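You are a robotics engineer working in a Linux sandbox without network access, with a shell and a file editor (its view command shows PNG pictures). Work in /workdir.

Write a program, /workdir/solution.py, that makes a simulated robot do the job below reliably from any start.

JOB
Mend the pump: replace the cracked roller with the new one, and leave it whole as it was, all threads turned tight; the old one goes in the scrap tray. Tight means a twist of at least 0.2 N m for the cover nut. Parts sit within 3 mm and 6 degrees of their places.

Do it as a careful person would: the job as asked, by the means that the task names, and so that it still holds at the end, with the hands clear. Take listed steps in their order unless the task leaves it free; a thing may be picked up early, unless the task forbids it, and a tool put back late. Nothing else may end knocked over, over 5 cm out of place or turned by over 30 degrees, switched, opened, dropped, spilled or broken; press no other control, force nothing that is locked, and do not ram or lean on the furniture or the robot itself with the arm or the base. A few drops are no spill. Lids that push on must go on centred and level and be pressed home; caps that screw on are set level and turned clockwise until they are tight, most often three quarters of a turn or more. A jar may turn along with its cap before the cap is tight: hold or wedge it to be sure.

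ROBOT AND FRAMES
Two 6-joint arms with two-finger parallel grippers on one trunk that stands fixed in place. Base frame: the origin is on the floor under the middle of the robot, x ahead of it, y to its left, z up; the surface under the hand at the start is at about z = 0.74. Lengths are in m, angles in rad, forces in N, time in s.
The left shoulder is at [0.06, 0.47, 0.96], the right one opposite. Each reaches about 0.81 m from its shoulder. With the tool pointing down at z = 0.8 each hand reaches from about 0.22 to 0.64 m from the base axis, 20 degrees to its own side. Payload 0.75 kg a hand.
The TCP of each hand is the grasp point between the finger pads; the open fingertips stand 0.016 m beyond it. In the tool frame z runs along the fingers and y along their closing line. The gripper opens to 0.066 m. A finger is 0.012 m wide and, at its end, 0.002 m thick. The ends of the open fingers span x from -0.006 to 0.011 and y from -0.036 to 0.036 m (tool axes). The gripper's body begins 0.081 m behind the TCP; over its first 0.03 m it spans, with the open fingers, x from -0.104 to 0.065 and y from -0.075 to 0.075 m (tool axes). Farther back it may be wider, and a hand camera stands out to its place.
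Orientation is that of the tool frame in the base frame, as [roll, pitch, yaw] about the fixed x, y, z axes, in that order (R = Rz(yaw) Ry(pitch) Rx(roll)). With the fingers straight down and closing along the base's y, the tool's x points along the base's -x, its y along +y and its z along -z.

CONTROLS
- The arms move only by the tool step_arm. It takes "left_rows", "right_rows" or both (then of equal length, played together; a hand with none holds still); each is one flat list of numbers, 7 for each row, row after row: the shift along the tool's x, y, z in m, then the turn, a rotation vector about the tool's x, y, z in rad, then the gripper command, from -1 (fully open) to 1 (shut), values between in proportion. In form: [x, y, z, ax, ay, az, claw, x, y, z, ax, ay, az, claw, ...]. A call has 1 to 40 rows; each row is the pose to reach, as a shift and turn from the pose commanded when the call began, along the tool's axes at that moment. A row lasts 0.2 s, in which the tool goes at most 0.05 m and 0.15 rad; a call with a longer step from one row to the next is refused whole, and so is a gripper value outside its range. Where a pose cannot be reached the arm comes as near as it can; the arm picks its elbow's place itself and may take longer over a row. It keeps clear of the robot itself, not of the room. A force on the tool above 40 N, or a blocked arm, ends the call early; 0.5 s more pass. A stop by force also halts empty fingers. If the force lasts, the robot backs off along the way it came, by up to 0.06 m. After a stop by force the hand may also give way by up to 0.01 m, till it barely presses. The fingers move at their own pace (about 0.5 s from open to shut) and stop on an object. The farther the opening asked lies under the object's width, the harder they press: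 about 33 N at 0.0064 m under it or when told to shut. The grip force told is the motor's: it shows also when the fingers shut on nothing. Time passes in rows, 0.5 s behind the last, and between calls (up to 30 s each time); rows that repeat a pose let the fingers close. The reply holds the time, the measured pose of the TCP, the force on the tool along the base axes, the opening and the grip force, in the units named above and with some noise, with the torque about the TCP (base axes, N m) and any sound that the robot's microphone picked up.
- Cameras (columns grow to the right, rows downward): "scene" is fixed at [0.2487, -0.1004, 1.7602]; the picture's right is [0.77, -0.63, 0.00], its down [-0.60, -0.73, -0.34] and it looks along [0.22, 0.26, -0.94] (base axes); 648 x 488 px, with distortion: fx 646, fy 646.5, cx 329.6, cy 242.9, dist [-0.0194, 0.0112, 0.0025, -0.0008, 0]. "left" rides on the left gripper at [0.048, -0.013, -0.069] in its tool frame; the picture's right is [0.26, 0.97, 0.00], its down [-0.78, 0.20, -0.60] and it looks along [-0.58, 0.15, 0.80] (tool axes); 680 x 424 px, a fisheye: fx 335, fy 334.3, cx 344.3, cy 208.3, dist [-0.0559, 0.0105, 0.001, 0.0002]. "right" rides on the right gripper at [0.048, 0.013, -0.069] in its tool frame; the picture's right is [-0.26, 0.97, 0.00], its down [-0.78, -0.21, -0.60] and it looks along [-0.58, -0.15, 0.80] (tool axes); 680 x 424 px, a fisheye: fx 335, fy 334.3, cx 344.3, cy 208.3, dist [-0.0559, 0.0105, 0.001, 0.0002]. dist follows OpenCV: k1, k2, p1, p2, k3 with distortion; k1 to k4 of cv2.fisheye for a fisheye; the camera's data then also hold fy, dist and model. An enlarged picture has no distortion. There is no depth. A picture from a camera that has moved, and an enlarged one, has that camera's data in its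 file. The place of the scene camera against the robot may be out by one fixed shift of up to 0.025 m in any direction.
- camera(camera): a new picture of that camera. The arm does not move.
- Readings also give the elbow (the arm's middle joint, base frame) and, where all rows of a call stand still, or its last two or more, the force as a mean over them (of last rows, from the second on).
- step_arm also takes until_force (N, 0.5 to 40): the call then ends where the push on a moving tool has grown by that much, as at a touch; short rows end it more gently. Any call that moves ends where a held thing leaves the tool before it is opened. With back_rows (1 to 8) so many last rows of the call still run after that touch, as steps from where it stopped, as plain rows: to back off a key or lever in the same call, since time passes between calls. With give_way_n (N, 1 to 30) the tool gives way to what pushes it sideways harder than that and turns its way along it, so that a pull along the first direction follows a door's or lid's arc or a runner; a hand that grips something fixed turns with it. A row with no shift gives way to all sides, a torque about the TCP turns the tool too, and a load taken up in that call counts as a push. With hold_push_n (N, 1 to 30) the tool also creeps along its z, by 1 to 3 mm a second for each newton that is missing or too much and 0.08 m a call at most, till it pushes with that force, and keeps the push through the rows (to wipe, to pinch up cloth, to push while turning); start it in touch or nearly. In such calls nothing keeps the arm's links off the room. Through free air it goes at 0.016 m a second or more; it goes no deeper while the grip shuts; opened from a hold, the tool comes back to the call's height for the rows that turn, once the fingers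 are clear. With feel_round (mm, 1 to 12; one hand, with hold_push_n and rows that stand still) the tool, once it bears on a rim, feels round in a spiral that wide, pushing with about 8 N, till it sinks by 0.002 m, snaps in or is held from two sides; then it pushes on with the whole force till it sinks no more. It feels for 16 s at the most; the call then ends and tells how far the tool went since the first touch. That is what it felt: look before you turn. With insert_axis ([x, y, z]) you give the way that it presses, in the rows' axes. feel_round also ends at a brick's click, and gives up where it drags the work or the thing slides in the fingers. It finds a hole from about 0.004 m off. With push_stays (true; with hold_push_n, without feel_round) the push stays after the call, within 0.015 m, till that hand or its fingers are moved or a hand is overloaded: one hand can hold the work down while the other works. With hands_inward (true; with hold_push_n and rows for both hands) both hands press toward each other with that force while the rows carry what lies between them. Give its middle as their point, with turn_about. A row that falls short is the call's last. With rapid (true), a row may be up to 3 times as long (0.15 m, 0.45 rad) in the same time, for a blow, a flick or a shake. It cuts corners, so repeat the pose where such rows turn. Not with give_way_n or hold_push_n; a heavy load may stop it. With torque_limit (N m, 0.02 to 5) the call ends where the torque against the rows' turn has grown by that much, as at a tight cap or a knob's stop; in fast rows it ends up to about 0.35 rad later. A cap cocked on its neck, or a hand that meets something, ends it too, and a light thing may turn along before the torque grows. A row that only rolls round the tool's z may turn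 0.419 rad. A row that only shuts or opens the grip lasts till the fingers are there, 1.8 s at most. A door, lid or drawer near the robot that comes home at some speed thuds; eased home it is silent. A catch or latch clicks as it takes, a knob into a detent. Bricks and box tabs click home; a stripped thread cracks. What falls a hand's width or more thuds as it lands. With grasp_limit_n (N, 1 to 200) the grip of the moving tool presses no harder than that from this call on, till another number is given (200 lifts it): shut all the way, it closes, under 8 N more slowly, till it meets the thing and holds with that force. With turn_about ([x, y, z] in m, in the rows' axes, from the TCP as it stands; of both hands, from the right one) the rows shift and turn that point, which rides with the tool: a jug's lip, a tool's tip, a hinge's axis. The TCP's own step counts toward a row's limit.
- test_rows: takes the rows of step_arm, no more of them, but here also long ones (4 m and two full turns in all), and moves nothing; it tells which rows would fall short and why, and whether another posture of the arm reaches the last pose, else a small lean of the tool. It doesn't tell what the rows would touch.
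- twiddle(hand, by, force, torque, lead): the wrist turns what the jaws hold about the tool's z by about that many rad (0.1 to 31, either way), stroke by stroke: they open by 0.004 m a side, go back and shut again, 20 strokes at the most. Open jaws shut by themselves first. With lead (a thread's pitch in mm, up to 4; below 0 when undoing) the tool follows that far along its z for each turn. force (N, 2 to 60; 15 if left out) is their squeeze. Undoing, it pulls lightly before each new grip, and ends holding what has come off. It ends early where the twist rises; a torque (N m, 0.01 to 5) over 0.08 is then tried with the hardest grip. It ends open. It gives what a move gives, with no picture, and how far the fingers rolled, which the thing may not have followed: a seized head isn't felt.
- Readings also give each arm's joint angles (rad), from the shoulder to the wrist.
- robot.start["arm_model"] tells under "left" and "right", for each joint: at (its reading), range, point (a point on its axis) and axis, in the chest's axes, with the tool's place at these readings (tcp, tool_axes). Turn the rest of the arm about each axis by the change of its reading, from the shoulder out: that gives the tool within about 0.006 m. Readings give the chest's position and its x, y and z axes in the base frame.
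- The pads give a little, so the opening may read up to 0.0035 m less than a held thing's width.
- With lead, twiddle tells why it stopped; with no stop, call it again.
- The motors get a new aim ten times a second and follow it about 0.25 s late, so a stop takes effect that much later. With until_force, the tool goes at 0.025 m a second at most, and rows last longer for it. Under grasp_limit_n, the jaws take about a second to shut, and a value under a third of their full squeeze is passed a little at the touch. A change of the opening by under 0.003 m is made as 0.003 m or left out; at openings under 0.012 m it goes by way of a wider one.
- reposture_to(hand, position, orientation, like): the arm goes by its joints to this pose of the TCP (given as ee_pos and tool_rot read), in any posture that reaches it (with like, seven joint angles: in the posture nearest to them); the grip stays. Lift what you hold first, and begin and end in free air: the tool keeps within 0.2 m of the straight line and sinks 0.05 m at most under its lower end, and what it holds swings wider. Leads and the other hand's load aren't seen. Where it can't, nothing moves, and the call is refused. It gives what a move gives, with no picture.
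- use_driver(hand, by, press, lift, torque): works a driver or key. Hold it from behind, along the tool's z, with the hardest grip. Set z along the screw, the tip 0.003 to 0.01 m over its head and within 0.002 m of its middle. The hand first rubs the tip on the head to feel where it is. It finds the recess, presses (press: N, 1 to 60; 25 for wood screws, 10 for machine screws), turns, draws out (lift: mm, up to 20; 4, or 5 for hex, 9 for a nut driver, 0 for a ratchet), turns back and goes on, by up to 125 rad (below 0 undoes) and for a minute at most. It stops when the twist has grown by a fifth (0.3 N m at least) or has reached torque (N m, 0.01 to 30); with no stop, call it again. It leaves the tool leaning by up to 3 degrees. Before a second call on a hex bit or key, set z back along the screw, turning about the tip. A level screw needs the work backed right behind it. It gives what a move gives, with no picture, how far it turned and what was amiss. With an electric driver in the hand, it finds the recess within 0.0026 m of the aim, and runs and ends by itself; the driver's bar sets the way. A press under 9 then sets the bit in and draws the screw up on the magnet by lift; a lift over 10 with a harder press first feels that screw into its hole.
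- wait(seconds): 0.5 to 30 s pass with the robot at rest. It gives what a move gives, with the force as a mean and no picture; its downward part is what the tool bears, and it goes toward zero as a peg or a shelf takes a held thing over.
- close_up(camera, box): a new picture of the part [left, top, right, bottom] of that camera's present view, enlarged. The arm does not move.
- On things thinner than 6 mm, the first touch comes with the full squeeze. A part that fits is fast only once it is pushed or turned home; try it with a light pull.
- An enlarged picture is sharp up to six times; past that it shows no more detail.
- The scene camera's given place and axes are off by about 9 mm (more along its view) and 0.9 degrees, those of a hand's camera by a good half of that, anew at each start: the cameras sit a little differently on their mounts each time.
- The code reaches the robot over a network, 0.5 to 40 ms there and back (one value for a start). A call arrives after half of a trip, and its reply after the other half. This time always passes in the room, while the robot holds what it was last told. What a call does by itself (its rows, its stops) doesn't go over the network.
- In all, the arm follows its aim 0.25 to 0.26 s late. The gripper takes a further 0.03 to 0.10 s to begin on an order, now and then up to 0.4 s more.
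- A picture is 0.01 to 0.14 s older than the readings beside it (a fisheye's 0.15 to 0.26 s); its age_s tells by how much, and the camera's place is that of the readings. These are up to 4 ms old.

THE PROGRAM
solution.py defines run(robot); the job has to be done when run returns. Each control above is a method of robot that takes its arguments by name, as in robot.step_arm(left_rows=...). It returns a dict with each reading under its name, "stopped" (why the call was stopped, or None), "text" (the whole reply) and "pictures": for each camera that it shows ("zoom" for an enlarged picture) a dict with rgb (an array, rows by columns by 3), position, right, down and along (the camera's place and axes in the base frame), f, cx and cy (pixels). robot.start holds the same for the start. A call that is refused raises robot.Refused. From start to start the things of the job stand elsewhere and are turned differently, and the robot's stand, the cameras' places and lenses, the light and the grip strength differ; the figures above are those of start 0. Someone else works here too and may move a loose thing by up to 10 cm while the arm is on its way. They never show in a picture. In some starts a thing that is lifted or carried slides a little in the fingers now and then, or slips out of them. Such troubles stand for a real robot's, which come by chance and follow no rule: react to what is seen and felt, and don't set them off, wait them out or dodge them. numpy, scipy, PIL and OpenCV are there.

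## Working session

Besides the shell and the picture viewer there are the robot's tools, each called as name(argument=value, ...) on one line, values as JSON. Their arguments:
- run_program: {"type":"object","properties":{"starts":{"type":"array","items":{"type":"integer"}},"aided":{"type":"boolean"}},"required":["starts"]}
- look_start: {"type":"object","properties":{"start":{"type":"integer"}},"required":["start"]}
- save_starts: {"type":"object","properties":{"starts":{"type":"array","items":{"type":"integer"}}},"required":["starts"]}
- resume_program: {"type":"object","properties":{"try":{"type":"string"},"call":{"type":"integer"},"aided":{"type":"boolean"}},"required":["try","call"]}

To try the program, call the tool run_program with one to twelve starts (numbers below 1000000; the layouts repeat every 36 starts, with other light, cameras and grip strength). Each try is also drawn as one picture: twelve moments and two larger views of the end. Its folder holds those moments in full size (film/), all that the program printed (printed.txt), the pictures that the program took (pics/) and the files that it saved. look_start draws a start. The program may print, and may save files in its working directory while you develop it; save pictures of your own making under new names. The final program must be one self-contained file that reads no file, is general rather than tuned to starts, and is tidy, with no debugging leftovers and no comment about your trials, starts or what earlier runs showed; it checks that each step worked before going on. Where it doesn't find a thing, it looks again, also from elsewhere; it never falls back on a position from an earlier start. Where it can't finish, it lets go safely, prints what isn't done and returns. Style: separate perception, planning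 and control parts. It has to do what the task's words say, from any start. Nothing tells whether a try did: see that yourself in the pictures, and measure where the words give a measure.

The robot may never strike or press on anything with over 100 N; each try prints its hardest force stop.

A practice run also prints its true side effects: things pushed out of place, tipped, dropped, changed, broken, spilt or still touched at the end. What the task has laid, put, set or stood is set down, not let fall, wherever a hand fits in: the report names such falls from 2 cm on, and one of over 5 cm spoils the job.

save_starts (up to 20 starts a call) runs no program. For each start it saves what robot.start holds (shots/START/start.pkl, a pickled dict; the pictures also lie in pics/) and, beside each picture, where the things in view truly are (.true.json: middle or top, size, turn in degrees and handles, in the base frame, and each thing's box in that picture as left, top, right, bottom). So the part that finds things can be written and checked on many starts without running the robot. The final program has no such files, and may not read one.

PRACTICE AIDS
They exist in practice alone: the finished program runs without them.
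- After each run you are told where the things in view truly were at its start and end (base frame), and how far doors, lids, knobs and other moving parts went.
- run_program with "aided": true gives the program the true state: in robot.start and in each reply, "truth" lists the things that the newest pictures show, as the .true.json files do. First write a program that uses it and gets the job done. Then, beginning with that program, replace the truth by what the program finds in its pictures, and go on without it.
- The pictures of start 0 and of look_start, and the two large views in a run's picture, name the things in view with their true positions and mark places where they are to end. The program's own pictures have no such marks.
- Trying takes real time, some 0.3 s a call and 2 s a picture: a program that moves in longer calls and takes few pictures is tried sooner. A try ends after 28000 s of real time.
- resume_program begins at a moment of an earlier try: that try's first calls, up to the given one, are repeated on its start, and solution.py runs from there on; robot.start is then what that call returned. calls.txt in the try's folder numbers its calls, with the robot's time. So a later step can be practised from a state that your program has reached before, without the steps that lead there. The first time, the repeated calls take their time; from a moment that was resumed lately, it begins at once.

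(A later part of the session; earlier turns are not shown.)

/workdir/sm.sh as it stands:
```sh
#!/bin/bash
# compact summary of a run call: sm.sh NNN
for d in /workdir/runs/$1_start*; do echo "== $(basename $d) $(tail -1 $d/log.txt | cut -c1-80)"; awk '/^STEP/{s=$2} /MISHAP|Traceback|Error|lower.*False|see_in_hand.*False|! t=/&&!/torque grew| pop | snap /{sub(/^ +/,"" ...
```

run_program(starts=[38,64,71,60,44,42,54,47,41,37,62,70], aided=true)

```text
start 38: the program ran to its end; ended at 1168 s after 652 calls; force stops 0; side effects: none; picture: runs/025_start38/film.png
truly, at the start (base frame, m): pump drive middle [0.445, 0.219, 0.821], turned -100.0 degrees; roller middle [0.292, 0.298, 0.765], turned 85.0 degrees; roller middle [0.454, 0.195, 0.847], turned -100.0 degrees; roller plate middle [0.445, 0.219, 0.872], turned -100.0 degrees; pump cover middle [0.445, 0.219, 0.884], turned -100.0 degrees; shaft cap middle [0.445, 0.219, 0.891], turned -100.0 degrees; cover nut middle [0.459, 0.299, 0.858], turned -100.0 degrees; cover nut middle [0.432, 0.138, 0.858], turned -100.0 degrees; cracked roller middle [0.421, 0.223, 0.847], turned -100.0 degrees; scrap top [0.489, -0.024, 0.754], turned -87.0 degrees; sample label middle [0.436, -0.185, 0.815], turned -90.0 degrees; scrap tray middle [0.489, -0.024, 0.763], turned -87.0 degrees; label feeder middle [0.471, -0.185, 0.777], turned -90.0 degrees; blue kit board middle [0.379, 0.201, 0.745], turned -87.0 degrees; brown mailer left inner wall middle [0.315, -0.281, 0.741], turned to 0.0 degrees (shut 90.0, open 0.0); brown mailer left wall top middle [0.315, -0.315, 0.741], turned to 0.0 degrees (shut 90.0, open 0.0)
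truly, at the end (base frame, m): pump drive middle [0.442, 0.218, 0.821], turned -100.0 degrees; roller middle [0.417, 0.223, 0.847], turned 111.0 degrees; roller middle [0.45, 0.195, 0.847], turned -101.0 degrees; roller middle [0.458, 0.237, 0.847], turned -101.0 degrees; roller plate middle [0.442, 0.218, 0.872], turned -101.0 degrees; pump cover middle [0.442, 0.219, 0.884], turned -101.0 degrees; shaft cap middle [0.442, 0.218, 0.891], turned -106.0 degrees; cover nut middle [0.456, 0.299, 0.858], turned 40.0 degrees; cover nut middle [0.427, 0.138, 0.858], turned 164.0 degrees; cracked roller middle [0.487, -0.02, 0.769], turned -138.0 degrees; scrap top [0.489, -0.024, 0.754], turned -87.0 degrees; brown mailer left outer wall middle [0.315, -0.35, 0.741], turned to 0.0 degrees (shut 90.0, open 0.0); brown mailer left wall top middle [0.315, -0.315, 0.741], turned to 0.0 degrees (shut 90.0, open 0.0); sample label middle [0.436, -0.185, 0.815], turned -90.0 degrees; brown mailer left inner wall middle [0.315, -0.281, 0.741], turned to 0.0 degrees (shut 90.0, open 0.0); brown mailer left front ear middle [0.218, -0.355, 0.741], turned to -0.0 degrees (shut 90.0, open 0.0)
truly, parts that move: brown mailer left inner wall turns from 90 (shut) to 0 (open) degrees: 0 at the start, 0 to 0 on the way, 0 at the end; brown mailer left wall top turns from 90 (shut) to 0 (open) degrees: 0 at the start, 0 to 0 on the way, 0 at the end; brown mailer left outer wall turns from 90 (shut) to 0 (open) degrees: 0 at the start, 0 to 0 on the way, 0 at the end; brown mailer left front ear turns from 90 (shut) to 0 (open) degrees: -0 at the start, -0 to -0 on the way, -0 at the end; brown mailer left back ear turns from 90 (shut) to 0 (open) degrees: 0 at the start, 0 to 0 on the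 way, 0 at the end
The pump is mended and closed, and the cracked roller is in the scrap tray.

start 64: the program ran to its end; ended at 322 s after 275 calls; force stops 0; side effects: none; picture: runs/025_start64/film.png
truly, at the start (base frame, m): pump drive middle [0.503, 0.145, 0.821], turned -46.0 degrees; roller middle [0.494, 0.387, 0.765], turned -138.0 degrees; roller middle [0.497, 0.169, 0.847], turned -46.0 degrees; roller plate middle [0.503, 0.145, 0.872], turned -46.0 degrees; pump cover middle [0.503, 0.145, 0.884], turned -46.0 degrees; shaft cap middle [0.503, 0.145, 0.891], turned -46.0 degrees; cover nut middle [0.446, 0.204, 0.858], turned -46.0 degrees; cover nut middle [0.561, 0.086, 0.858], turned -46.0 degrees; cracked roller middle [0.485, 0.128, 0.847], turned -46.0 degrees; scrap top [0.605, -0.046, 0.754], turned -88.0 degrees; sample label middle [0.536, -0.235, 0.815], turned -90.0 degrees; blue kit board middle [0.497, 0.18, 0.745], turned -88.0 degrees; scrap tray middle [0.605, -0.046, 0.763], turned -88.0 degrees
truly, at the end (base frame, m): pump drive middle [0.472, 0.178, 0.821], turned -40.0 degrees; roller middle [0.494, 0.387, 0.765], turned -138.0 degrees; roller middle [0.497, 0.173, 0.847], turned -40.0 degrees; roller middle [0.464, 0.201, 0.847], turned -40.0 degrees; roller plate middle [0.472, 0.178, 0.872], turned -40.0 degrees; pump cover middle [0.472, 0.178, 0.884], turned -40.0 degrees; shaft cap middle [0.472, 0.178, 0.891], turned -40.0 degrees; cover nut middle [0.409, 0.231, 0.858], turned -40.0 degrees; cover nut middle [0.535, 0.125, 0.858], turned -40.0 degrees; cracked roller middle [0.456, 0.159, 0.847], turned -40.0 degrees; scrap top [0.605, -0.046, 0.754], turned -88.0 degrees; brown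 mailer left front ear middle [0.318, -0.405, 0.741], turned to -0.0 degrees (shut 90.0, open 0.0); brown mailer left wall top middle [0.415, -0.365, 0.741], turned to 0.0 degrees (shut 90.0, open 0.0); brown mailer left inner wall middle [0.415, -0.331, 0.741], turned to 0.0 degrees (shut 90.0, open 0.0); brown mailer left outer wall middle [0.415, -0.4, 0.741], turned to 0.0 degrees (shut 90.0, open 0.0); sample label middle [0.536, -0.235, 0.815], turned -90.0 degrees
truly, parts that move: brown mailer left front ear turns from 90 (shut) to 0 (open) degrees: -0 at the start, -0 to -0 on the way, -0 at the end; brown mailer left wall top turns from 90 (shut) to 0 (open) degrees: 0 at the start, 0 to 0 on the way, 0 at the end; brown mailer left inner wall turns from 90 (shut) to 0 (open) degrees: 0 at the start, 0 to 0 on the way, 0 at the end; brown mailer left outer wall turns from 90 (shut) to 0 (open) degrees: 0 at the start, 0 to 0 on the way, 0 at the end; brown mailer front wall turns from 90 (shut) to 0 (open) degrees: 0 at the start, 0 to 0 on the way, 0 at the end
Could not bring the pump within reach: the pump does not come nearer. Not done: bring the pump within reach; take off the left cover nut; take off the right cover nut; take off the cover; take off the shaft cap; take off the roller plate; put the cracked roller in the scrap tray; fit the new roller; fit the roller plate; fit the shaft cap; fit the cover; screw on the right cover nut; screw on the left cover nut; slide the pump back to its place.

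start 71: the program ran to its end; ended at 547 s after 424 calls; force stops 4, the hardest at 45 N; side effects: none; picture: runs/025_start71/film.png
truly, at the start (base frame, m): pump drive middle [0.429, 0.073, 0.821], turned -69.0 degrees; roller middle [0.574, 0.094, 0.765], turned -23.0 degrees; roller plate middle [0.429, 0.073, 0.872], turned -69.0 degrees; pump cover middle [0.429, 0.073, 0.884], turned -69.0 degrees; shaft cap middle [0.429, 0.073, 0.891], turned -69.0 degrees; cover nut middle [0.4, 0.15, 0.858], turned -69.0 degrees; cover nut middle [0.458, -0.004, 0.858], turned -69.0 degrees; cracked roller middle [0.405, 0.064, 0.847], turned -69.0 degrees; scrap top [0.543, -0.119, 0.754], turned -93.0 degrees; blue kit board middle [0.454, 0.116, 0.745], turned -93.0 degrees; sample label middle [0.536, -0.285, 0.815], turned -90.0 degrees; scrap tray middle [0.543, -0.119, 0.763], turned -93.0 degrees
truly, at the end (base frame, m): pump drive middle [0.425, 0.108, 0.821], turned -36.0 degrees; roller middle [0.574, 0.094, 0.765], turned -24.0 degrees; roller middle [0.45, 0.105, 0.847], turned -36.0 degrees; roller middle [0.415, 0.131, 0.847], turned -34.0 degrees; roller plate middle [0.425, 0.108, 0.872], turned -36.0 degrees; pump cover middle [0.425, 0.107, 0.884], turned -36.0 degrees; shaft cap middle [0.425, 0.108, 0.891], turned -36.0 degrees; cover nut middle [0.359, 0.156, 0.86], turned 169.0 degrees; cover nut middle [0.491, 0.059, 0.858], turned -35.0 degrees; cracked roller middle [0.41, 0.088, 0.847], turned -36.0 degrees; scrap top [0.543, -0.119, 0.754], turned -93.0 degrees; brown mailer left front ear middle [0.318, -0.455, 0.741], turned to -0.0 degrees (shut 90.0, open 0.0); brown mailer left inner wall middle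 [0.415, -0.381, 0.741], turned to 0.0 degrees (shut 90.0, open 0.0); sample label middle [0.536, -0.285, 0.815], turned -90.0 degrees; brown mailer left wall top middle [0.415, -0.415, 0.741], turned to 0.0 degrees (shut 90.0, open 0.0); brown mailer left outer wall middle [0.415, -0.45, 0.741], turned to 0.0 degrees (shut 90.0, open 0.0)
truly, parts that move: brown mailer left front ear turns from 90 (shut) to 0 (open) degrees: -0 at the start, -0 to -0 on the way, -0 at the end; brown mailer left inner wall turns from 90 (shut) to 0 (open) degrees: 0 at the start, 0 to 0 on the way, 0 at the end; brown mailer left wall top turns from 90 (shut) to 0 (open) degrees: 0 at the start, 0 to 0 on the way, 0 at the end; brown mailer left outer wall turns from 90 (shut) to 0 (open) degrees: 0 at the start, 0 to 0 on the way, 0 at the end; brown mailer left back ear turns from 90 (shut) to 0 (open) degrees: 0 at the start, 0 to 0 on the way, 0 at the end
Could not take off the left cover nut: stopped in row 2 (left hand): the force on the tool passed its limit at 45 N (the readings are from after the stop); the commanded pose is now the measured one. Not done: take off the left cover nut; take off the right cover nut; take off the cover; take off the shaft cap; take off the roller plate; put the cracked roller in the scrap tray; fit the new roller; fit the roller plate; fit the shaft cap; fit the cover; screw on the right cover nut; screw on the left cover nut; slide the pump back to its place.

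start 60: the program ran to its end; ended at 1348 s after 765 calls; force stops 0; side effects: none; picture: runs/025_start60/film.png
truly, at the start (base frame, m): pump drive middle [0.414, 0.143, 0.821], turned -93.0 degrees; roller middle [0.514, 0.138, 0.765], turned -13.0 degrees; roller middle [0.425, 0.121, 0.847], turned -93.0 degrees; roller plate middle [0.414, 0.143, 0.872], turned -93.0 degrees; pump cover middle [0.414, 0.143, 0.884], turned -93.0 degrees; shaft cap middle [0.414, 0.143, 0.891], turned -93.0 degrees; cover nut middle [0.418, 0.225, 0.858], turned -93.0 degrees; cover nut middle [0.409, 0.062, 0.858], turned -93.0 degrees; cracked roller middle [0.389, 0.145, 0.847], turned -93.0 degrees; scrap top [0.52, -0.049, 0.754], turned -92.0 degrees; sample label middle [0.486, -0.235, 0.815], turned -90.0 degrees; scrap tray middle [0.52, -0.049, 0.763], turned -92.0 degrees; blue kit board middle [0.427, 0.183, 0.745], turned -92.0 degrees; label feeder middle [0.521, -0.235, 0.777], turned -90.0 degrees; brown mailer left inner wall middle [0.365, -0.331, 0.741], turned to 0.0 degrees (shut 90.0, open 0.0)
truly, at the end (base frame, m): pump drive middle [0.411, 0.144, 0.821], turned -93.0 degrees; roller middle [0.387, 0.145, 0.847], turned -173.0 degrees; roller middle [0.423, 0.121, 0.847], turned -93.0 degrees; roller middle [0.425, 0.164, 0.847], turned -93.0 degrees; roller plate middle [0.412, 0.144, 0.872], turned 147.0 degrees; pump cover middle [0.412, 0.143, 0.884], turned -93.0 degrees; shaft cap middle [0.411, 0.144, 0.891], turned -107.0 degrees; cover nut middle [0.416, 0.225, 0.858], turned 40.0 degrees; cover nut middle [0.407, 0.062, 0.858], turned -132.0 degrees; cracked roller middle [0.518, -0.076, 0.769], turned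 -168.0 degrees; scrap top [0.52, -0.049, 0.754], turned -92.0 degrees; brown mailer left front ear middle [0.268, -0.405, 0.741], turned to -0.0 degrees (shut 90.0, open 0.0); brown mailer left wall top middle [0.365, -0.365, 0.741], turned to 0.0 degrees (shut 90.0, open 0.0); brown mailer left inner wall middle [0.365, -0.331, 0.741], turned to 0.0 degrees (shut 90.0, open 0.0); sample label middle [0.486, -0.235, 0.815], turned -90.0 degrees; brown mailer left outer wall middle [0.365, -0.4, 0.741], turned to 0.0 degrees (shut 90.0, open 0.0)
truly, parts that move: brown mailer left inner wall turns from 90 (shut) to 0 (open) degrees: 0 at the start, 0 to 0 on the way, 0 at the end; brown mailer left front ear turns from 90 (shut) to 0 (open) degrees: -0 at the start, -0 to -0 on the way, -0 at the end; brown mailer left wall top turns from 90 (shut) to 0 (open) degrees: 0 at the start, 0 to 0 on the way, 0 at the end; brown mailer left outer wall turns from 90 (shut) to 0 (open) degrees: 0 at the start, 0 to 0 on the way, 0 at the end; brown mailer left back ear turns from 90 (shut) to 0 (open) degrees: 0 at the start, 0 to 0 on the way, 0 at the end
The pump is mended and closed, and the cracked roller is in the scrap tray.

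start 44: the program ran to its end; ended at 1841 s after 1202 calls; force stops 5, the hardest at 41 N; side effects: none; picture: runs/025_start44/film.png
truly, at the start (base frame, m): pump drive middle [0.423, 0.076, 0.821], turned -64.0 degrees; roller middle [0.553, 0.238, 0.765], turned -175.0 degrees; roller middle [0.425, 0.101, 0.847], turned -64.0 degrees; roller plate middle [0.423, 0.076, 0.872], turned -64.0 degrees; pump cover middle [0.423, 0.076, 0.884], turned -64.0 degrees; shaft cap middle [0.423, 0.076, 0.891], turned -64.0 degrees; cover nut middle [0.387, 0.15, 0.858], turned -64.0 degrees; cover nut middle [0.458, 0.002, 0.858], turned -64.0 degrees; cracked roller middle [0.4, 0.065, 0.847], turned -64.0 degrees; scrap top [0.599, -0.097, 0.754], turned -85.0 degrees; sample label middle [0.536, -0.285, 0.815], turned -90.0 degrees; blue kit board middle [0.48, 0.124, 0.745], turned -85.0 degrees
truly, at the end (base frame, m): pump drive middle [0.402, 0.112, 0.821], turned -63.0 degrees; roller middle [0.38, 0.101, 0.847], turned -122.0 degrees; roller middle [0.423, 0.099, 0.847], turned -63.0 degrees; roller middle [0.403, 0.137, 0.847], turned -62.0 degrees; roller plate middle [0.402, 0.112, 0.872], turned -63.0 degrees; pump cover middle [0.402, 0.112, 0.884], turned -63.0 degrees; shaft cap middle [0.402, 0.112, 0.891], turned -63.0 degrees; cover nut middle [0.365, 0.185, 0.858], turned 35.0 degrees; cover nut middle [0.44, 0.039, 0.858], turned 78.0 degrees; cracked roller middle [0.602, -0.106, 0.769], turned 88.0 degrees; scrap top [0.6, -0.097, 0.754], turned -85.0 degrees; brown mailer left front ear middle [0.318, -0.455, 0.741], turned to -0.0 degrees (shut 90.0, open 0.0); brown mailer left inner wall middle [0.415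, -0.381, 0.741], turned to 0.0 degrees (shut 90.0, open 0.0); brown mailer left wall top middle [0.415, -0.415, 0.741], turned to 0.0 degrees (shut 90.0, open 0.0); sample label middle [0.536, -0.285, 0.815], turned -90.0 degrees; brown mailer left outer wall middle [0.415, -0.45, 0.741], turned to 0.0 degrees (shut 90.0, open 0.0)
truly, parts that move: brown mailer left front ear turns from 90 (shut) to 0 (open) degrees: -0 at the start, -0 to -0 on the way, -0 at the end; brown mailer left inner wall turns from 90 (shut) to 0 (open) degrees: 0 at the start, 0 to 0 on the way, 0 at the end; brown mailer left wall top turns from 90 (shut) to 0 (open) degrees: 0 at the start, 0 to 0 on the way, 0 at the end; brown mailer left outer wall turns from 90 (shut) to 0 (open) degrees: 0 at the start, 0 to 0 on the way, 0 at the end; brown mailer left back ear turns from 90 (shut) to 0 (open) degrees: 0 at the start, 0 to 0 on the way, 0 at the end; brown mailer front wall turns from 90 (shut) to 0 (open) degrees: 0 at the start, 0 to 0 on the way, 0 at the end
Could not slide the pump back to its place: stopped in row 14 (left hand): the force on the tool passed its limit at 40 N (the readings are from after the stop); the commanded pose is now the measured one. Not done: slide the pump back to its place.

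start 42: the program ran to its end; ended at 690 s after 336 calls; force stops 0; side effects: none; picture: runs/025_start42/film.png
truly, at the start (base frame, m): pump drive middle [0.35, 0.122, 0.821], turned -95.0 degrees; roller middle [0.398, 0.359, 0.765], turned 37.0 degrees; roller middle [0.361, 0.099, 0.847], turned -95.0 degrees; roller middle [0.365, 0.142, 0.847], turned -95.0 degrees; roller plate middle [0.35, 0.122, 0.872], turned -95.0 degrees; pump cover middle [0.35, 0.122, 0.884], turned -95.0 degrees; shaft cap middle [0.35, 0.122, 0.891], turned -95.0 degrees; cover nut middle [0.358, 0.204, 0.858], turned -95.0 degrees; cover nut middle [0.343, 0.04, 0.858], turned -95.0 degrees; cracked roller middle [0.326, 0.124, 0.847], turned -95.0 degrees; scrap top [0.447, -0.071, 0.754], turned -96.0 degrees; sample label middle [0.436, -0.235, 0.815], turned -90.0 degrees; scrap tray middle [0.447, -0.071, 0.763], turned -96.0 degrees; blue kit board middle [0.373, 0.168, 0.745], turned -96.0 degrees; label feeder middle [0.471, -0.235, 0.777], turned -90.0 degrees; brown mailer left inner wall middle [0.315, -0.331, 0.741], turned to 0.0 degrees (shut 90.0, open 0.0)
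truly, at the end (base frame, m): pump drive middle [0.348, 0.122, 0.821], turned -95.0 degrees; roller middle [0.324, 0.125, 0.847], turned 53.0 degrees; roller middle [0.358, 0.1, 0.847], turned -95.0 degrees; roller middle [0.362, 0.143, 0.847], turned -95.0 degrees; roller plate middle [0.465, 0.264, 0.76], turned -121.0 degrees; pump cover middle [0.312, -0.05, 0.789], turned -42.0 degrees; shaft cap middle [0.303, 0.273, 0.758], turned -175.0 degrees; cover nut middle [0.381, 0.282, 0.758], turned 100.0 degrees; cover nut middle [0.489, 0.193, 0.758], turned -84.0 degrees; cracked roller middle [0.454, -0.082, 0.769], turned -117.0 degrees; scrap top [0.447, -0.072, 0.754], turned -96.0 degrees; sample label middle [0.436, -0.235, 0.815], turned -90.0 degrees; brown mailer left inner wall middle [0.315, -0.331, 0.741], turned to 0.0 degrees (shut 90.0, open 0.0); brown mailer left wall top middle [0.315, -0.365, 0.741], turned to 0.0 degrees (shut 90.0, open 0.0); brown mailer left outer wall middle [0.315, -0.4, 0.741], turned to 0.0 degrees (shut 90.0, open 0.0); brown mailer left front ear middle [0.218, -0.405, 0.741], turned to -0.0 degrees (shut 90.0, open 0.0)
truly, parts that move: brown mailer left inner wall turns from 90 (shut) to 0 (open) degrees: 0 at the start, 0 to 0 on the way, 0 at the end; brown mailer left wall top turns from 90 (shut) to 0 (open) degrees: 0 at the start, 0 to 0 on the way, 0 at the end; brown mailer left outer wall turns from 90 (shut) to 0 (open) degrees: 0 at the start, 0 to 0 on the way, 0 at the end; brown mailer left front ear turns from 90 (shut) to 0 (open) degrees: -0 at the start, -0 to -0 on the way, -0 at the end
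Could not fit the roller plate: the roller plate is no longer where it was. Not done: fit the roller plate; fit the shaft cap; fit the cover; screw on the right cover nut; screw on the left cover nut; slide the pump back to its place.

start 54: the program ran to its end; ended at 1335 s after 777 calls; force stops 0; side effects: none; picture: runs/025_start54/film.png
truly, at the start (base frame, m): pump drive middle [0.432, 0.118, 0.821], turned -87.0 degrees; roller middle [0.558, 0.145, 0.765], turned 55.0 degrees; roller middle [0.443, 0.141, 0.847], turned -87.0 degrees; roller plate middle [0.432, 0.118, 0.872], turned -87.0 degrees; pump cover middle [0.432, 0.118, 0.884], turned -87.0 degrees; shaft cap middle [0.432, 0.118, 0.891], turned -87.0 degrees; cover nut middle [0.428, 0.2, 0.858], turned -87.0 degrees; cover nut middle [0.436, 0.037, 0.858], turned -87.0 degrees; cracked roller middle [0.407, 0.117, 0.847], turned -87.0 degrees; scrap top [0.554, -0.117, 0.754], turned -95.0 degrees; blue kit board middle [0.474, 0.121, 0.745], turned -95.0 degrees; sample label middle [0.486, -0.285, 0.815], turned -90.0 degrees; scrap tray middle [0.554, -0.117, 0.763], turned -95.0 degrees; label feeder middle [0.521, -0.285, 0.777], turned -90.0 degrees
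truly, at the end (base frame, m): pump drive middle [0.429, 0.118, 0.821], turned -87.0 degrees; roller middle [0.405, 0.117, 0.847], turned 130.0 degrees; roller middle [0.444, 0.097, 0.847], turned -87.0 degrees; roller middle [0.441, 0.141, 0.847], turned -87.0 degrees; roller plate middle [0.43, 0.118, 0.872], turned -87.0 degrees; pump cover middle [0.43, 0.118, 0.884], turned -87.0 degrees; shaft cap middle [0.429, 0.118, 0.891], turned -85.0 degrees; cover nut middle [0.425, 0.2, 0.858], turned 60.0 degrees; cover nut middle [0.434, 0.036, 0.858], turned -135.0 degrees; cracked roller middle [0.543, -0.126, 0.769], turned -53.0 degrees; scrap top [0.554, -0.117, 0.754], turned -95.0 degrees; sample label middle [0.486, -0.285, 0.815], turned -90.0 degrees; brown mailer left inner wall middle [0.365, -0.381, 0.741], turned to 0.0 degrees (shut 90.0, open 0.0); brown mailer left wall top middle [0.365, -0.415, 0.741], turned to 0.0 degrees (shut 90.0, open 0.0); brown mailer left front ear middle [0.268, -0.455, 0.741], turned to -0.0 degrees (shut 90.0, open 0.0); brown mailer left outer wall middle [0.365, -0.45, 0.741], turned to 0.0 degrees (shut 90.0, open 0.0)
truly, parts that move: brown mailer left inner wall turns from 90 (shut) to 0 (open) degrees: 0 at the start, 0 to 0 on the way, 0 at the end; brown mailer left wall top turns from 90 (shut) to 0 (open) degrees: 0 at the start, 0 to 0 on the way, 0 at the end; brown mailer left front ear turns from 90 (shut) to 0 (open) degrees: -0 at the start, -0 to -0 on the way, -0 at the end; brown mailer left outer wall turns from 90 (shut) to 0 (open) degrees: 0 at the start, 0 to 0 on the way, 0 at the end
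The pump is mended and closed, and the cracked roller is in the scrap tray.

start 47: the program ran to its end; ended at 330 s after 261 calls; force stops 0; side effects: none; picture: runs/025_start47/film.png
truly, at the start (base frame, m): pump drive middle [0.486, 0.133, 0.821], turned -101.0 degrees; roller middle [0.428, 0.31, 0.765], turned 159.0 degrees; roller middle [0.502, 0.152, 0.847], turned -101.0 degrees; roller plate middle [0.486, 0.133, 0.872], turned -101.0 degrees; pump cover middle [0.486, 0.133, 0.884], turned -101.0 degrees; shaft cap middle [0.486, 0.133, 0.891], turned -101.0 degrees; cover nut middle [0.501, 0.213, 0.858], turned -101.0 degrees; cover nut middle [0.471, 0.052, 0.858], turned -101.0 degrees; cracked roller middle [0.462, 0.137, 0.847], turned -101.0 degrees; scrap top [0.484, -0.054, 0.754], turned 159.0 degrees; blue kit board middle [0.436, 0.106, 0.745], turned -95.0 degrees; scrap tray middle [0.484, -0.054, 0.763], turned 159.0 degrees; sample label middle [0.486, -0.285, 0.815], turned -90.0 degrees
truly, at the end (base frame, m): pump drive middle [0.478, 0.145, 0.821], turned -93.0 degrees; roller middle [0.428, 0.311, 0.765], turned 159.0 degrees; roller middle [0.49, 0.122, 0.847], turned -93.0 degrees; roller middle [0.492, 0.165, 0.847], turned -93.0 degrees; roller plate middle [0.479, 0.145, 0.872], turned -93.0 degrees; pump cover middle [0.478, 0.145, 0.884], turned -93.0 degrees; shaft cap middle [0.478, 0.145, 0.891], turned -93.0 degrees; cover nut middle [0.483, 0.227, 0.858], turned -106.0 degrees; cover nut middle [0.474, 0.063, 0.858], turned -93.0 degrees; cracked roller middle [0.454, 0.146, 0.847], turned -93.0 degrees; sample label middle [0.486, -0.285, 0.815], turned -90.0 degrees; brown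 mailer left inner wall middle [0.365, -0.381, 0.741], turned to 0.0 degrees (shut 90.0, open 0.0); brown mailer left wall top middle [0.365, -0.415, 0.741], turned to 0.0 degrees (shut 90.0, open 0.0); brown mailer left front ear middle [0.268, -0.455, 0.741], turned to -0.0 degrees (shut 90.0, open 0.0); brown mailer left outer wall middle [0.365, -0.45, 0.741], turned to 0.0 degrees (shut 90.0, open 0.0); label feeder middle [0.521, -0.285, 0.777], turned -90.0 degrees
truly, parts that move: brown mailer left inner wall turns from 90 (shut) to 0 (open) degrees: 0 at the start, 0 to 0 on the way, 0 at the end; brown mailer left wall top turns from 90 (shut) to 0 (open) degrees: 0 at the start, 0 to 0 on the way, 0 at the end; brown mailer left front ear turns from 90 (shut) to 0 (open) degrees: -0 at the start, -0 to -0 on the way, -0 at the end; brown mailer left outer wall turns from 90 (shut) to 0 (open) degrees: 0 at the start, 0 to 0 on the way, 0 at the end
Could not bring the pump within reach: the pump does not come nearer. Not done: bring the pump within reach; take off the left cover nut; take off the right cover nut; take off the cover; take off the shaft cap; take off the roller plate; put the cracked roller in the scrap tray; fit the new roller; fit the roller plate; fit the shaft cap; fit the cover; screw on the right cover nut; screw on the left cover nut; slide the pump back to its place.

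start 41: the program ran to its end; ended at 1257 s after 705 calls; force stops 0; side effects: none; picture: runs/025_start41/film.png
truly, at the start (base frame, m): pump drive middle [0.37, 0.146, 0.821], turned -83.0 degrees; roller middle [0.306, 0.347, 0.765], turned -92.0 degrees; roller middle [0.385, 0.126, 0.847], turned -83.0 degrees; roller middle [0.38, 0.169, 0.847], turned -83.0 degrees; roller plate middle [0.37, 0.146, 0.872], turned -83.0 degrees; pump cover middle [0.37, 0.146, 0.884], turned -83.0 degrees; shaft cap middle [0.37, 0.146, 0.891], turned -83.0 degrees; cover nut middle [0.36, 0.227, 0.858], turned -83.0 degrees; cover nut middle [0.38, 0.065, 0.858], turned -83.0 degrees; cracked roller middle [0.345, 0.143, 0.847], turned -83.0 degrees; scrap top [0.516, -0.038, 0.754], turned -80.0 degrees; sample label middle [0.436, -0.235, 0.815], turned -90.0 degrees; scrap tray middle [0.516, -0.038, 0.763], turned -80.0 degrees; blue kit board middle [0.378, 0.172, 0.745], turned -80.0 degrees; label feeder middle [0.471, -0.235, 0.777], turned -90.0 degrees; green lead middle [0.489, 0.545, 0.743]
truly, at the end (base frame, m): pump drive middle [0.368, 0.145, 0.821], turned -83.0 degrees; roller middle [0.343, 0.142, 0.847], turned -57.0 degrees; roller middle [0.383, 0.125, 0.847], turned -84.0 degrees; roller middle [0.378, 0.168, 0.847], turned -84.0 degrees; roller plate middle [0.368, 0.145, 0.872], turned -84.0 degrees; pump cover middle [0.367, 0.145, 0.884], turned -83.0 degrees; shaft cap middle [0.368, 0.145, 0.891], turned -78.0 degrees; cover nut middle [0.358, 0.226, 0.858], turned 153.0 degrees; cover nut middle [0.377, 0.064, 0.858], turned 160.0 degrees; cracked roller middle [0.524, -0.051, 0.769], turned -142.0 degrees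; scrap top [0.516, -0.038, 0.754], turned -80.0 degrees; sample label middle [0.436, -0.235, 0.815], turned -90.0 degrees; brown mailer left wall top middle [0.315, -0.365, 0.741], turned to 0.0 degrees (shut 90.0, open 0.0); brown mailer left inner wall middle [0.315, -0.331, 0.741], turned to 0.0 degrees (shut 90.0, open 0.0); brown mailer left outer wall middle [0.315, -0.4, 0.741], turned to 0.0 degrees (shut 90.0, open 0.0); brown mailer left front ear middle [0.218, -0.405, 0.741], turned to -0.0 degrees (shut 90.0, open 0.0)
truly, parts that move: brown mailer left wall top turns from 90 (shut) to 0 (open) degrees: 0 at the start, 0 to 0 on the way, 0 at the end; brown mailer left inner wall turns from 90 (shut) to 0 (open) degrees: 0 at the start, 0 to 0 on the way, 0 at the end; brown mailer left outer wall turns from 90 (shut) to 0 (open) degrees: 0 at the start, 0 to 0 on the way, 0 at the end; brown mailer left front ear turns from 90 (shut) to 0 (open) degrees: -0 at the start, -0 to -0 on the way, -0 at the end
The pump is mended and closed, and the cracked roller is in the scrap tray.

start 37: the program ran to its end; ended at 1221 s after 637 calls; force stops 0; side effects: none; picture: runs/025_start37/film.png
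truly, at the start (base frame, m): pump drive middle [0.405, 0.22, 0.821], turned -95.0 degrees; roller middle [0.448, 0.361, 0.765], turned 138.0 degrees; roller middle [0.416, 0.197, 0.847], turned -95.0 degrees; roller middle [0.42, 0.24, 0.847], turned -95.0 degrees; roller plate middle [0.405, 0.22, 0.872], turned -95.0 degrees; pump cover middle [0.405, 0.22, 0.884], turned -95.0 degrees; shaft cap middle [0.405, 0.22, 0.891], turned -95.0 degrees; cover nut middle [0.412, 0.302, 0.858], turned -95.0 degrees; cover nut middle [0.398, 0.138, 0.858], turned -95.0 degrees; cracked roller middle [0.38, 0.222, 0.847], turned -95.0 degrees; scrap top [0.485, -0.024, 0.754], turned -101.0 degrees; sample label middle [0.486, -0.185, 0.815], turned -90.0 degrees; scrap tray middle [0.485, -0.024, 0.763], turned -101.0 degrees; label feeder middle [0.521, -0.185, 0.777], turned -90.0 degrees; blue kit board middle [0.428, 0.221, 0.745], turned -101.0 degrees; brown mailer left inner wall middle [0.365, -0.281, 0.741], turned to 0.0 degrees (shut 90.0, open 0.0)
truly, at the end (base frame, m): pump drive middle [0.403, 0.22, 0.821], turned -95.0 degrees; roller middle [0.379, 0.222, 0.847], turned -139.0 degrees; roller middle [0.414, 0.197, 0.847], turned -95.0 degrees; roller middle [0.418, 0.24, 0.847], turned -95.0 degrees; roller plate middle [0.404, 0.22, 0.872], turned -95.0 degrees; pump cover middle [0.404, 0.219, 0.884], turned -95.0 degrees; shaft cap middle [0.403, 0.22, 0.891], turned -101.0 degrees; cover nut middle [0.41, 0.302, 0.858], turned 15.0 degrees; cover nut middle [0.396, 0.138, 0.858], turned 12.0 degrees; cracked roller middle [0.48, -0.013, 0.769], turned -141.0 degrees; scrap top [0.485, -0.024, 0.754], turned -101.0 degrees; brown mailer left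 front ear middle [0.268, -0.355, 0.741], turned to -0.0 degrees (shut 90.0, open 0.0); brown mailer left outer wall middle [0.365, -0.35, 0.741], turned to 0.0 degrees (shut 90.0, open 0.0); brown mailer left wall top middle [0.365, -0.315, 0.741], turned to 0.0 degrees (shut 90.0, open 0.0); brown mailer left inner wall middle [0.365, -0.281, 0.741], turned to 0.0 degrees (shut 90.0, open 0.0); brown mailer front wall middle [0.267, -0.49, 0.741], turned to 0.0 degrees (shut 90.0, open 0.0)
truly, parts that move: brown mailer left inner wall turns from 90 (shut) to 0 (open) degrees: 0 at the start, 0 to 0 on the way, 0 at the end; brown mailer left front ear turns from 90 (shut) to 0 (open) degrees: -0 at the start, -0 to -0 on the way, -0 at the end; brown mailer left outer wall turns from 90 (shut) to 0 (open) degrees: 0 at the start, 0 to 0 on the way, 0 at the end; brown mailer left wall top turns from 90 (shut) to 0 (open) degrees: 0 at the start, 0 to 0 on the way, 0 at the end; brown mailer front wall turns from 90 (shut) to 0 (open) degrees: 0 at the start, 0 to 0 on the way, 0 at the end
The pump is mended and closed, and the cracked roller is in the scrap tray.

start 62: the program ran to its end; ended at 1234 s after 681 calls; force stops 0; side effects: none; picture: runs/025_start62/film.png
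truly, at the start (base frame, m): pump drive middle [0.358, 0.18, 0.821], turned -98.0 degrees; roller middle [0.475, 0.187, 0.765], turned 34.0 degrees; roller middle [0.367, 0.157, 0.847], turned -98.0 degrees; roller middle [0.373, 0.2, 0.847], turned -98.0 degrees; roller plate middle [0.358, 0.18, 0.872], turned -98.0 degrees; pump cover middle [0.358, 0.18, 0.884], turned -98.0 degrees; shaft cap middle [0.358, 0.18, 0.891], turned -98.0 degrees; cover nut middle [0.369, 0.261, 0.858], turned -98.0 degrees; cover nut middle [0.347, 0.099, 0.858], turned -98.0 degrees; cracked roller middle [0.333, 0.183, 0.847], turned -98.0 degrees; scrap top [0.46, -0.053, 0.754], turned -92.0 degrees; brown mailer left back ear middle [0.412, -0.405, 0.741], turned to 0.0 degrees (shut 90.0, open 0.0); brown mailer back wall middle [0.413, -0.54, 0.741], turned to -0.0 degrees (shut 90.0, open 0.0); brown mailer middle [0.315, -0.54, 0.741], turned -90.0 degrees; brown mailer left outer wall middle [0.315, -0.4, 0.741], turned to 0.0 degrees (shut 90.0, open 0.0); brown mailer left lid wing middle [0.511, -0.419, 0.741], turned to 0.0 degrees (shut 90.0, open 0.0)
truly, at the end (base frame, m): pump drive middle [0.354, 0.18, 0.821], turned -97.0 degrees; roller middle [0.33, 0.183, 0.847], turned 67.0 degrees; roller middle [0.364, 0.157, 0.847], turned -97.0 degrees; roller middle [0.37, 0.2, 0.847], turned -97.0 degrees; roller plate middle [0.355, 0.18, 0.872], turned -97.0 degrees; pump cover middle [0.355, 0.18, 0.884], turned -97.0 degrees; shaft cap middle [0.354, 0.18, 0.891], turned 67.0 degrees; cover nut middle [0.364, 0.262, 0.858], turned 178.0 degrees; cover nut middle [0.344, 0.099, 0.858], turned -168.0 degrees; cracked roller middle [0.457, -0.044, 0.769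], turned -142.0 degrees; scrap top [0.46, -0.053, 0.754], turned -92.0 degrees; sample label middle [0.436, -0.235, 0.815], turned -90.0 degrees; brown mailer left wall top middle [0.315, -0.365, 0.741], turned to 0.0 degrees (shut 90.0, open 0.0); brown mailer left inner wall middle [0.315, -0.331, 0.741], turned to 0.0 degrees (shut 90.0, open 0.0); brown mailer left outer wall middle [0.315, -0.4, 0.741], turned to 0.0 degrees (shut 90.0, open 0.0); brown mailer left front ear middle [0.218, -0.405, 0.741], turned to -0.0 degrees (shut 90.0, open 0.0)
truly, parts that move: brown mailer left back ear turns from 90 (shut) to 0 (open) degrees: 0 at the start, 0 to 0 on the way, 0 at the end; brown mailer back wall turns from 90 (shut) to 0 (open) degrees: -0 at the start, -0 to -0 on the way, -0 at the end; brown mailer left outer wall turns from 90 (shut) to 0 (open) degrees: 0 at the start, 0 to 0 on the way, 0 at the end; brown mailer left lid wing turns from 90 (shut) to 0 (open) degrees: 0 at the start, 0 to 0 on the way, 0 at the end; brown mailer left wall top turns from 90 (shut) to 0 (open) degrees: 0 at the start, 0 to 0 on the way, 0 at the end; brown mailer left inner wall turns from 90 (shut) to 0 (open) degrees: 0 at the start, 0 to 0 on the way, 0 at the end; brown mailer left front ear turns from 90 (shut) to 0 (open) degrees: -0 at the start, -0 to -0 on the way, -0 at the end
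The pump is mended and closed, and the cracked roller is in the scrap tray.

start 70: the program ran to its end; ended at 1098 s after 595 calls; force stops 0; side effects: none; picture: runs/025_start70/film.png
truly, at the start (base frame, m): pump drive middle [0.359, 0.118, 0.821], turned -76.0 degrees; roller middle [0.506, 0.119, 0.765], turned -100.0 degrees; roller middle [0.376, 0.1, 0.847], turned -76.0 degrees; roller middle [0.366, 0.142, 0.847], turned -76.0 degrees; roller plate middle [0.359, 0.118, 0.872], turned -76.0 degrees; pump cover middle [0.359, 0.118, 0.884], turned -76.0 degrees; shaft cap middle [0.359, 0.118, 0.891], turned -76.0 degrees; cover nut middle [0.34, 0.198, 0.858], turned -76.0 degrees; cover nut middle [0.378, 0.038, 0.858], turned -76.0 degrees; cracked roller middle [0.335, 0.112, 0.847], turned -76.0 degrees; scrap top [0.521, -0.064, 0.754], turned -90.0 degrees; blue kit board middle [0.42, 0.166, 0.745], turned -90.0 degrees; scrap tray middle [0.521, -0.064, 0.763], turned -90.0 degrees; sample label middle [0.536, -0.235, 0.815], turned -90.0 degrees; brown mailer left inner wall middle [0.415, -0.331, 0.741], turned to 0.0 degrees (shut 90.0, open 0.0)
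truly, at the end (base frame, m): pump drive middle [0.357, 0.117, 0.821], turned -76.0 degrees; roller middle [0.333, 0.111, 0.847], turned -49.0 degrees; roller middle [0.375, 0.099, 0.847], turned -76.0 degrees; roller middle [0.364, 0.141, 0.847], turned -76.0 degrees; roller plate middle [0.357, 0.117, 0.872], turned -76.0 degrees; pump cover middle [0.358, 0.116, 0.884], turned -76.0 degrees; shaft cap middle [0.357, 0.117, 0.891], turned -77.0 degrees; cover nut middle [0.338, 0.197, 0.858], turned 62.0 degrees; cover nut middle [0.376, 0.037, 0.858], turned 9.0 degrees; cracked roller middle [0.527, -0.053, 0.769], turned -168.0 degrees; scrap top [0.521, -0.064, 0.754], turned -90.0 degrees; brown mailer left front ear middle [0.318, -0.405, 0.741], turned to -0.0 degrees (shut 90.0, open 0.0); brown mailer left wall top middle [0.415, -0.365, 0.741], turned to 0.0 degrees (shut 90.0, open 0.0); brown mailer left inner wall middle [0.415, -0.331, 0.741], turned to 0.0 degrees (shut 90.0, open 0.0); brown mailer left outer wall middle [0.415, -0.4, 0.741], turned to 0.0 degrees (shut 90.0, open 0.0); sample label middle [0.536, -0.235, 0.815], turned -90.0 degrees
truly, parts that move: brown mailer left inner wall turns from 90 (shut) to 0 (open) degrees: 0 at the start, 0 to 0 on the way, 0 at the end; brown mailer left front ear turns from 90 (shut) to 0 (open) degrees: -0 at the start, -0 to -0 on the way, -0 at the end; brown mailer left wall top turns from 90 (shut) to 0 (open) degrees: 0 at the start, 0 to 0 on the way, 0 at the end; brown mailer left outer wall turns from 90 (shut) to 0 (open) degrees: 0 at the start, 0 to 0 on the way, 0 at the end
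The pump is mended and closed, and the cracked roller is in the scrap tray.
```

```bash
cd /workdir; ./sm.sh 025 | cut -c1-130 | awk '/^==/{n=0} {n++; if(n<9||/wring/)print}'
```

```text
== 025_start37 END t=1221
  [10] L263 = lower shaft cap . 0.1330 0.0120 -> False TRUE [  1.   2. 141.] y-4 t1 | est [  1.    1.  140.8] y-4 t0.4
  wring 0.3292 0.3258
== 025_start38 END t=1168
  [11] L293 = lower cover . 0.0950 0.0060 -> False TRUE [  1.   2. 113.] y0 t0 | est [  1.3   3.8 112.6] y0 t1.1
  wring 0.2425 0.3317
== 025_start41 END t=1257
  [8] L210 = see_in_hand new roller -> False TRUE [  2. -24. 132.] y26 t0 | est [  2.4 -23.7 131.5] y118 t0.3
  [12] L318 = lower right cover nut . 0.1060 0.0060 -> False TRUE [ 84.   1. 115.] y-92 t1 | est [ 84.    1.6 114.5] y-27 t0.8
  [12] L326 = lower right cover nut . 0.1060 0.0060 -> False TRUE [ 84.  -0. 111.] y-92 t1 | est [ 83.7   0.9 110.8] y-26 t0.5
  wring 0.3233 0.3358
== 025_start42 END t=690
  [9] L220 MISHAP Mishap('the roller plate is no longer where it was') t=585
  [9] L236 MISHAP Mishap('the roller plate is no longer where it was') t=607
  [9] L252 MISHAP Mishap('the roller plate is no longer where it was') t=628
  [9] L269 MISHAP Mishap('the roller plate is no longer where it was') t=656
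  [9] L285 MISHAP Mishap('the roller plate is no longer where it was') t=677
  wring
== 025_start44 END t=1841
  [1] L35 MISHAP Mishap('the pump does not come nearer') t=79
  [1] L58 MISHAP Mishap('the pump does not come nearer') t=139
  [1] L80 MISHAP Mishap('the pump does not come nearer') t=200
  [3] L159 MISHAP Mishap('the hand does not get to its place') t=498
  [3] L184 MISHAP Mishap('the hand does not get to its place') t=624
  [8] L340 = lower new roller . 0.0820 0.0060 -> False TRUE [  2. -26. 117.] y-58 t1 | est [  1.2 -25.  116.9] y114 t0.1
  [8] L356 = lower new roller . 0.0820 0.0060 -> False TRUE [  1. -25.  85.] y-58 t2 | est [ -0.  -25.   84.3] y114 t0.2
  wring 0.3317 0.3317
== 025_start47 END t=330
  [1] L34 MISHAP Mishap('the pump does not come nearer') t=80
  [1] L56 MISHAP Mishap('the pump does not come nearer') t=145
  [1] L78 MISHAP Mishap('the pump does not come nearer') t=206
  [1] L100 MISHAP Mishap('the pump does not come nearer') t=263
  [1] L122 MISHAP Mishap('the pump does not come nearer') t=319
  wring
== 025_start54 END t=1335
  wring 0.2500 0.3125
== 025_start60 END t=1348
  [8] L205 ! t=572.8 stopped in row 5 (left hand): the held thing left the tool thud False w 0.0 F [-0.4 -0.4  1. ]
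  [8] L206 MISHAP Mishap('stopped in row 5 (left hand): the held thing left the tool') t=573
  [9] L250 ! t=643.9 stopped in row 6 (left hand): the held thing left the tool None False w 0.0 F [ 0.2  0.2 -2. ]
  [9] L251 MISHAP Mishap('stopped in row 6 (left hand): the held thing left the tool') t=644
  [9] L268 MISHAP Mishap('the roller plate is no longer where it was') t=672
  [9] L285 MISHAP Mishap('the roller plate is no longer where it was') t=700
  [11] L357 ! t=817.6 stopped in row 7 (left hand): the held thing left the tool thud False w 0.0 F [ 1.3 -1.2 -2.1]
  wring 0.3500 0.3350
== 025_start62 END t=1234
  [13] L362 = lower left cover nut . 0.1060 0.0060 -> False TRUE [-82.   2. 111.] y-58 t1 | est [-81.9   1.1 110.6] y-8 t0.3
  [13] L371 = lower left cover nut . 0.1060 0.0060 -> False TRUE [-79.   3. 113.] y-58 t1 | est [-80.    3.1 112.9] y-8 t1.0
  wring 0.2808 0.3367
== 025_start64 END t=322
  [1] L34 MISHAP Mishap('the pump does not come nearer') t=78
  [1] L57 MISHAP Mishap('the pump does not come nearer') t=144
  [1] L79 MISHAP Mishap('the pump does not come nearer') t=201
  [1] L101 MISHAP Mishap('the pump does not come nearer') t=255
  [1] L124 MISHAP Mishap('the pump does not come nearer') t=312
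  wring
== 025_start70 END t=1098
  [12] L311 = lower right cover nut . 0.1060 0.0060 -> False TRUE [ 83.   0. 114.] y109 t0 | est [ 83.2   0.9 114.3] y-74 t0.5
  wring 0.3275 0.3367
== 025_start71 END t=547
  [1] L47 MISHAP Mishap('the pump does not come nearer') t=111
  [1] L72 MISHAP Mishap('the pump does not come nearer') t=188
  [1] L81 ! t=211.2 stopped in row 1 (left hand): the force on the tool passed its limit at 40 N (the readings are from after the 
  [1] L82 MISHAP Mishap('stopped in row 1 (left hand): the force on the tool passed its limit at 40 N (the readings are from after
  [1] L108 MISHAP Mishap('the pump does not come nearer') t=289
  [2] L129 ! t=359.9 stopped in row 2 (left hand): the force on the tool passed its limit at 40 N (the readings are from after the
  [2] L131 MISHAP Mishap('stopped in row 2 (left hand): the force on the tool passed its limit at 40 N (the readings are from afte
  wring
```

```bash
cd /workdir; for s in 64 47; do grep -A24 "STEP 1" runs/025_start$s/log.txt | head -22 | cut -c1-130; done
```

```text
STEP 1 bring the pump within reach t=19.9
= slide_needed -> [-36.6  38.3  -0. ]
> slide_pump [-36.6  38.3  -0. ] t=20
 # look 4 True 1 0.93/449 d[-1.5  0.8  0.7] [ 0.  -0.1  0.1]
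 ~ settle 7s [ 0.7 -0.3  1.1] [-0.  -0.2 -0. ]
 # look 5 True 1 0.91/314 d[-0.7 -0.   0.4] [ 0.1 -0.   0. ]
 v off [  4.7 -12.4   0.7] z 122.5 F [ 17.9 -15.6  -3.4] w 24.0
 # look 6 True 1 0.95/511 d[7.1 3.  0.6] [ 0.1 -0.1  4.9]
= slide_needed -> [-12.1  10.5  -0. ]
> slide_pump [-12.1  10.5  -0. ] t=47
 # look 7 True 1 0.96/463 d[0.  0.  0.1] [-0.  -0.1  0.1]
 # look 8 True 1 0.92/306 d[0.  0.1 0.4] [ 0.  0. -0.]
 v off [ 8.9 -8.2  0.2] z 122.1 F [ 19.  -15.4  -2.3] w 24.5
 # look 9 True 1 0.97/513 d[1.7 0.6 1.2] [ 0.1 -0.   0.3]
= slide_needed -> [-10.6   9.1   0. ]
> slide_pump [-10.6   9.1   0. ] t=63
 # look 10 True 1 0.92/459 d[-0.6 -0.5  0. ] [ 0.1 -0.1 -0.1]
 # look 11 True 1 0.92/314 d[-0.1  0.2 -0.1] [0.  0.  0.1]
 v off [ 7.  -6.7  0.6] z 122.9 F [ 18.7 -14.   -7.8] w 24.5
 # look 12 True 1 0.96/510 d[ 0.8 -0.5  0.3] [ 0.1 -0.   0.2]
MISHAP Mishap('the pump does not come nearer') t=78
> search t=80
STEP 1 bring the pump within reach t=29.4
= slide_needed -> [-1.7 20.9  0. ]
> slide_pump [-1.7 20.9  0. ] t=29
 # look 6 True 1 0.86/420 d[0.7 0.5 0.6] [0.1 0.2 0. ]
 # look 7 True 1 0.94/308 d[0.2 0.4 0.7] [ 0.1  0.1 -0. ]
 v off [ -2.1 -18.7   0.6] z 121.7 F [ 14.6 -14.   -4.4] w 24.3
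 # look 8 True 1 0.85/461 d[ 3.2 -1.3  0.7] [-0.   0.1  0.8]
= slide_needed -> [-2.  21.9 -0. ]
> slide_pump [-2.  21.9 -0. ] t=45
 # look 9 True 1 0.89/455 d[-0.1 -0.   0.3] [ 0.   0.1 -0. ]
 # look 10 True 1 0.96/322 d[0.  0.3 0.1] [ 0.1  0.  -0. ]
 v off [ -3.  -18.7   0.9] z 123.7 F [ 15.4 -13.3   0.7] w 24.3
 # look 11 True 1 0.87/474 d[ 2.4 -0.9 -0.1] [0.1 0.  1.5]
= slide_needed -> [ 3.9 26.7  0. ]
> slide_pump [ 3.9 26.7  0. ] t=63
 # look 12 True 1 0.88/448 d[-0.3 -0.4 -0.1] [-0.   0.  -0.1]
 # look 13 True 1 0.95/311 d[ 0.   0.3 -0.1] [0.  0.1 0. ]
 v off [ -6.2 -24.7   0.3] z 122.0 F [ 13.2 -14.4  -1.7] w 24.3
 # look 14 True 1 0.88/475 d[ 1.7 -0.5  0. ] [ 0.1 -0.   0.8]
MISHAP Mishap('the pump does not come nearer') t=80
> search t=82
 # look 15 True 1 0.92/426 d[ 0.1 -0.5 -0.4] [ 0.2 -0.  -0.1]
```

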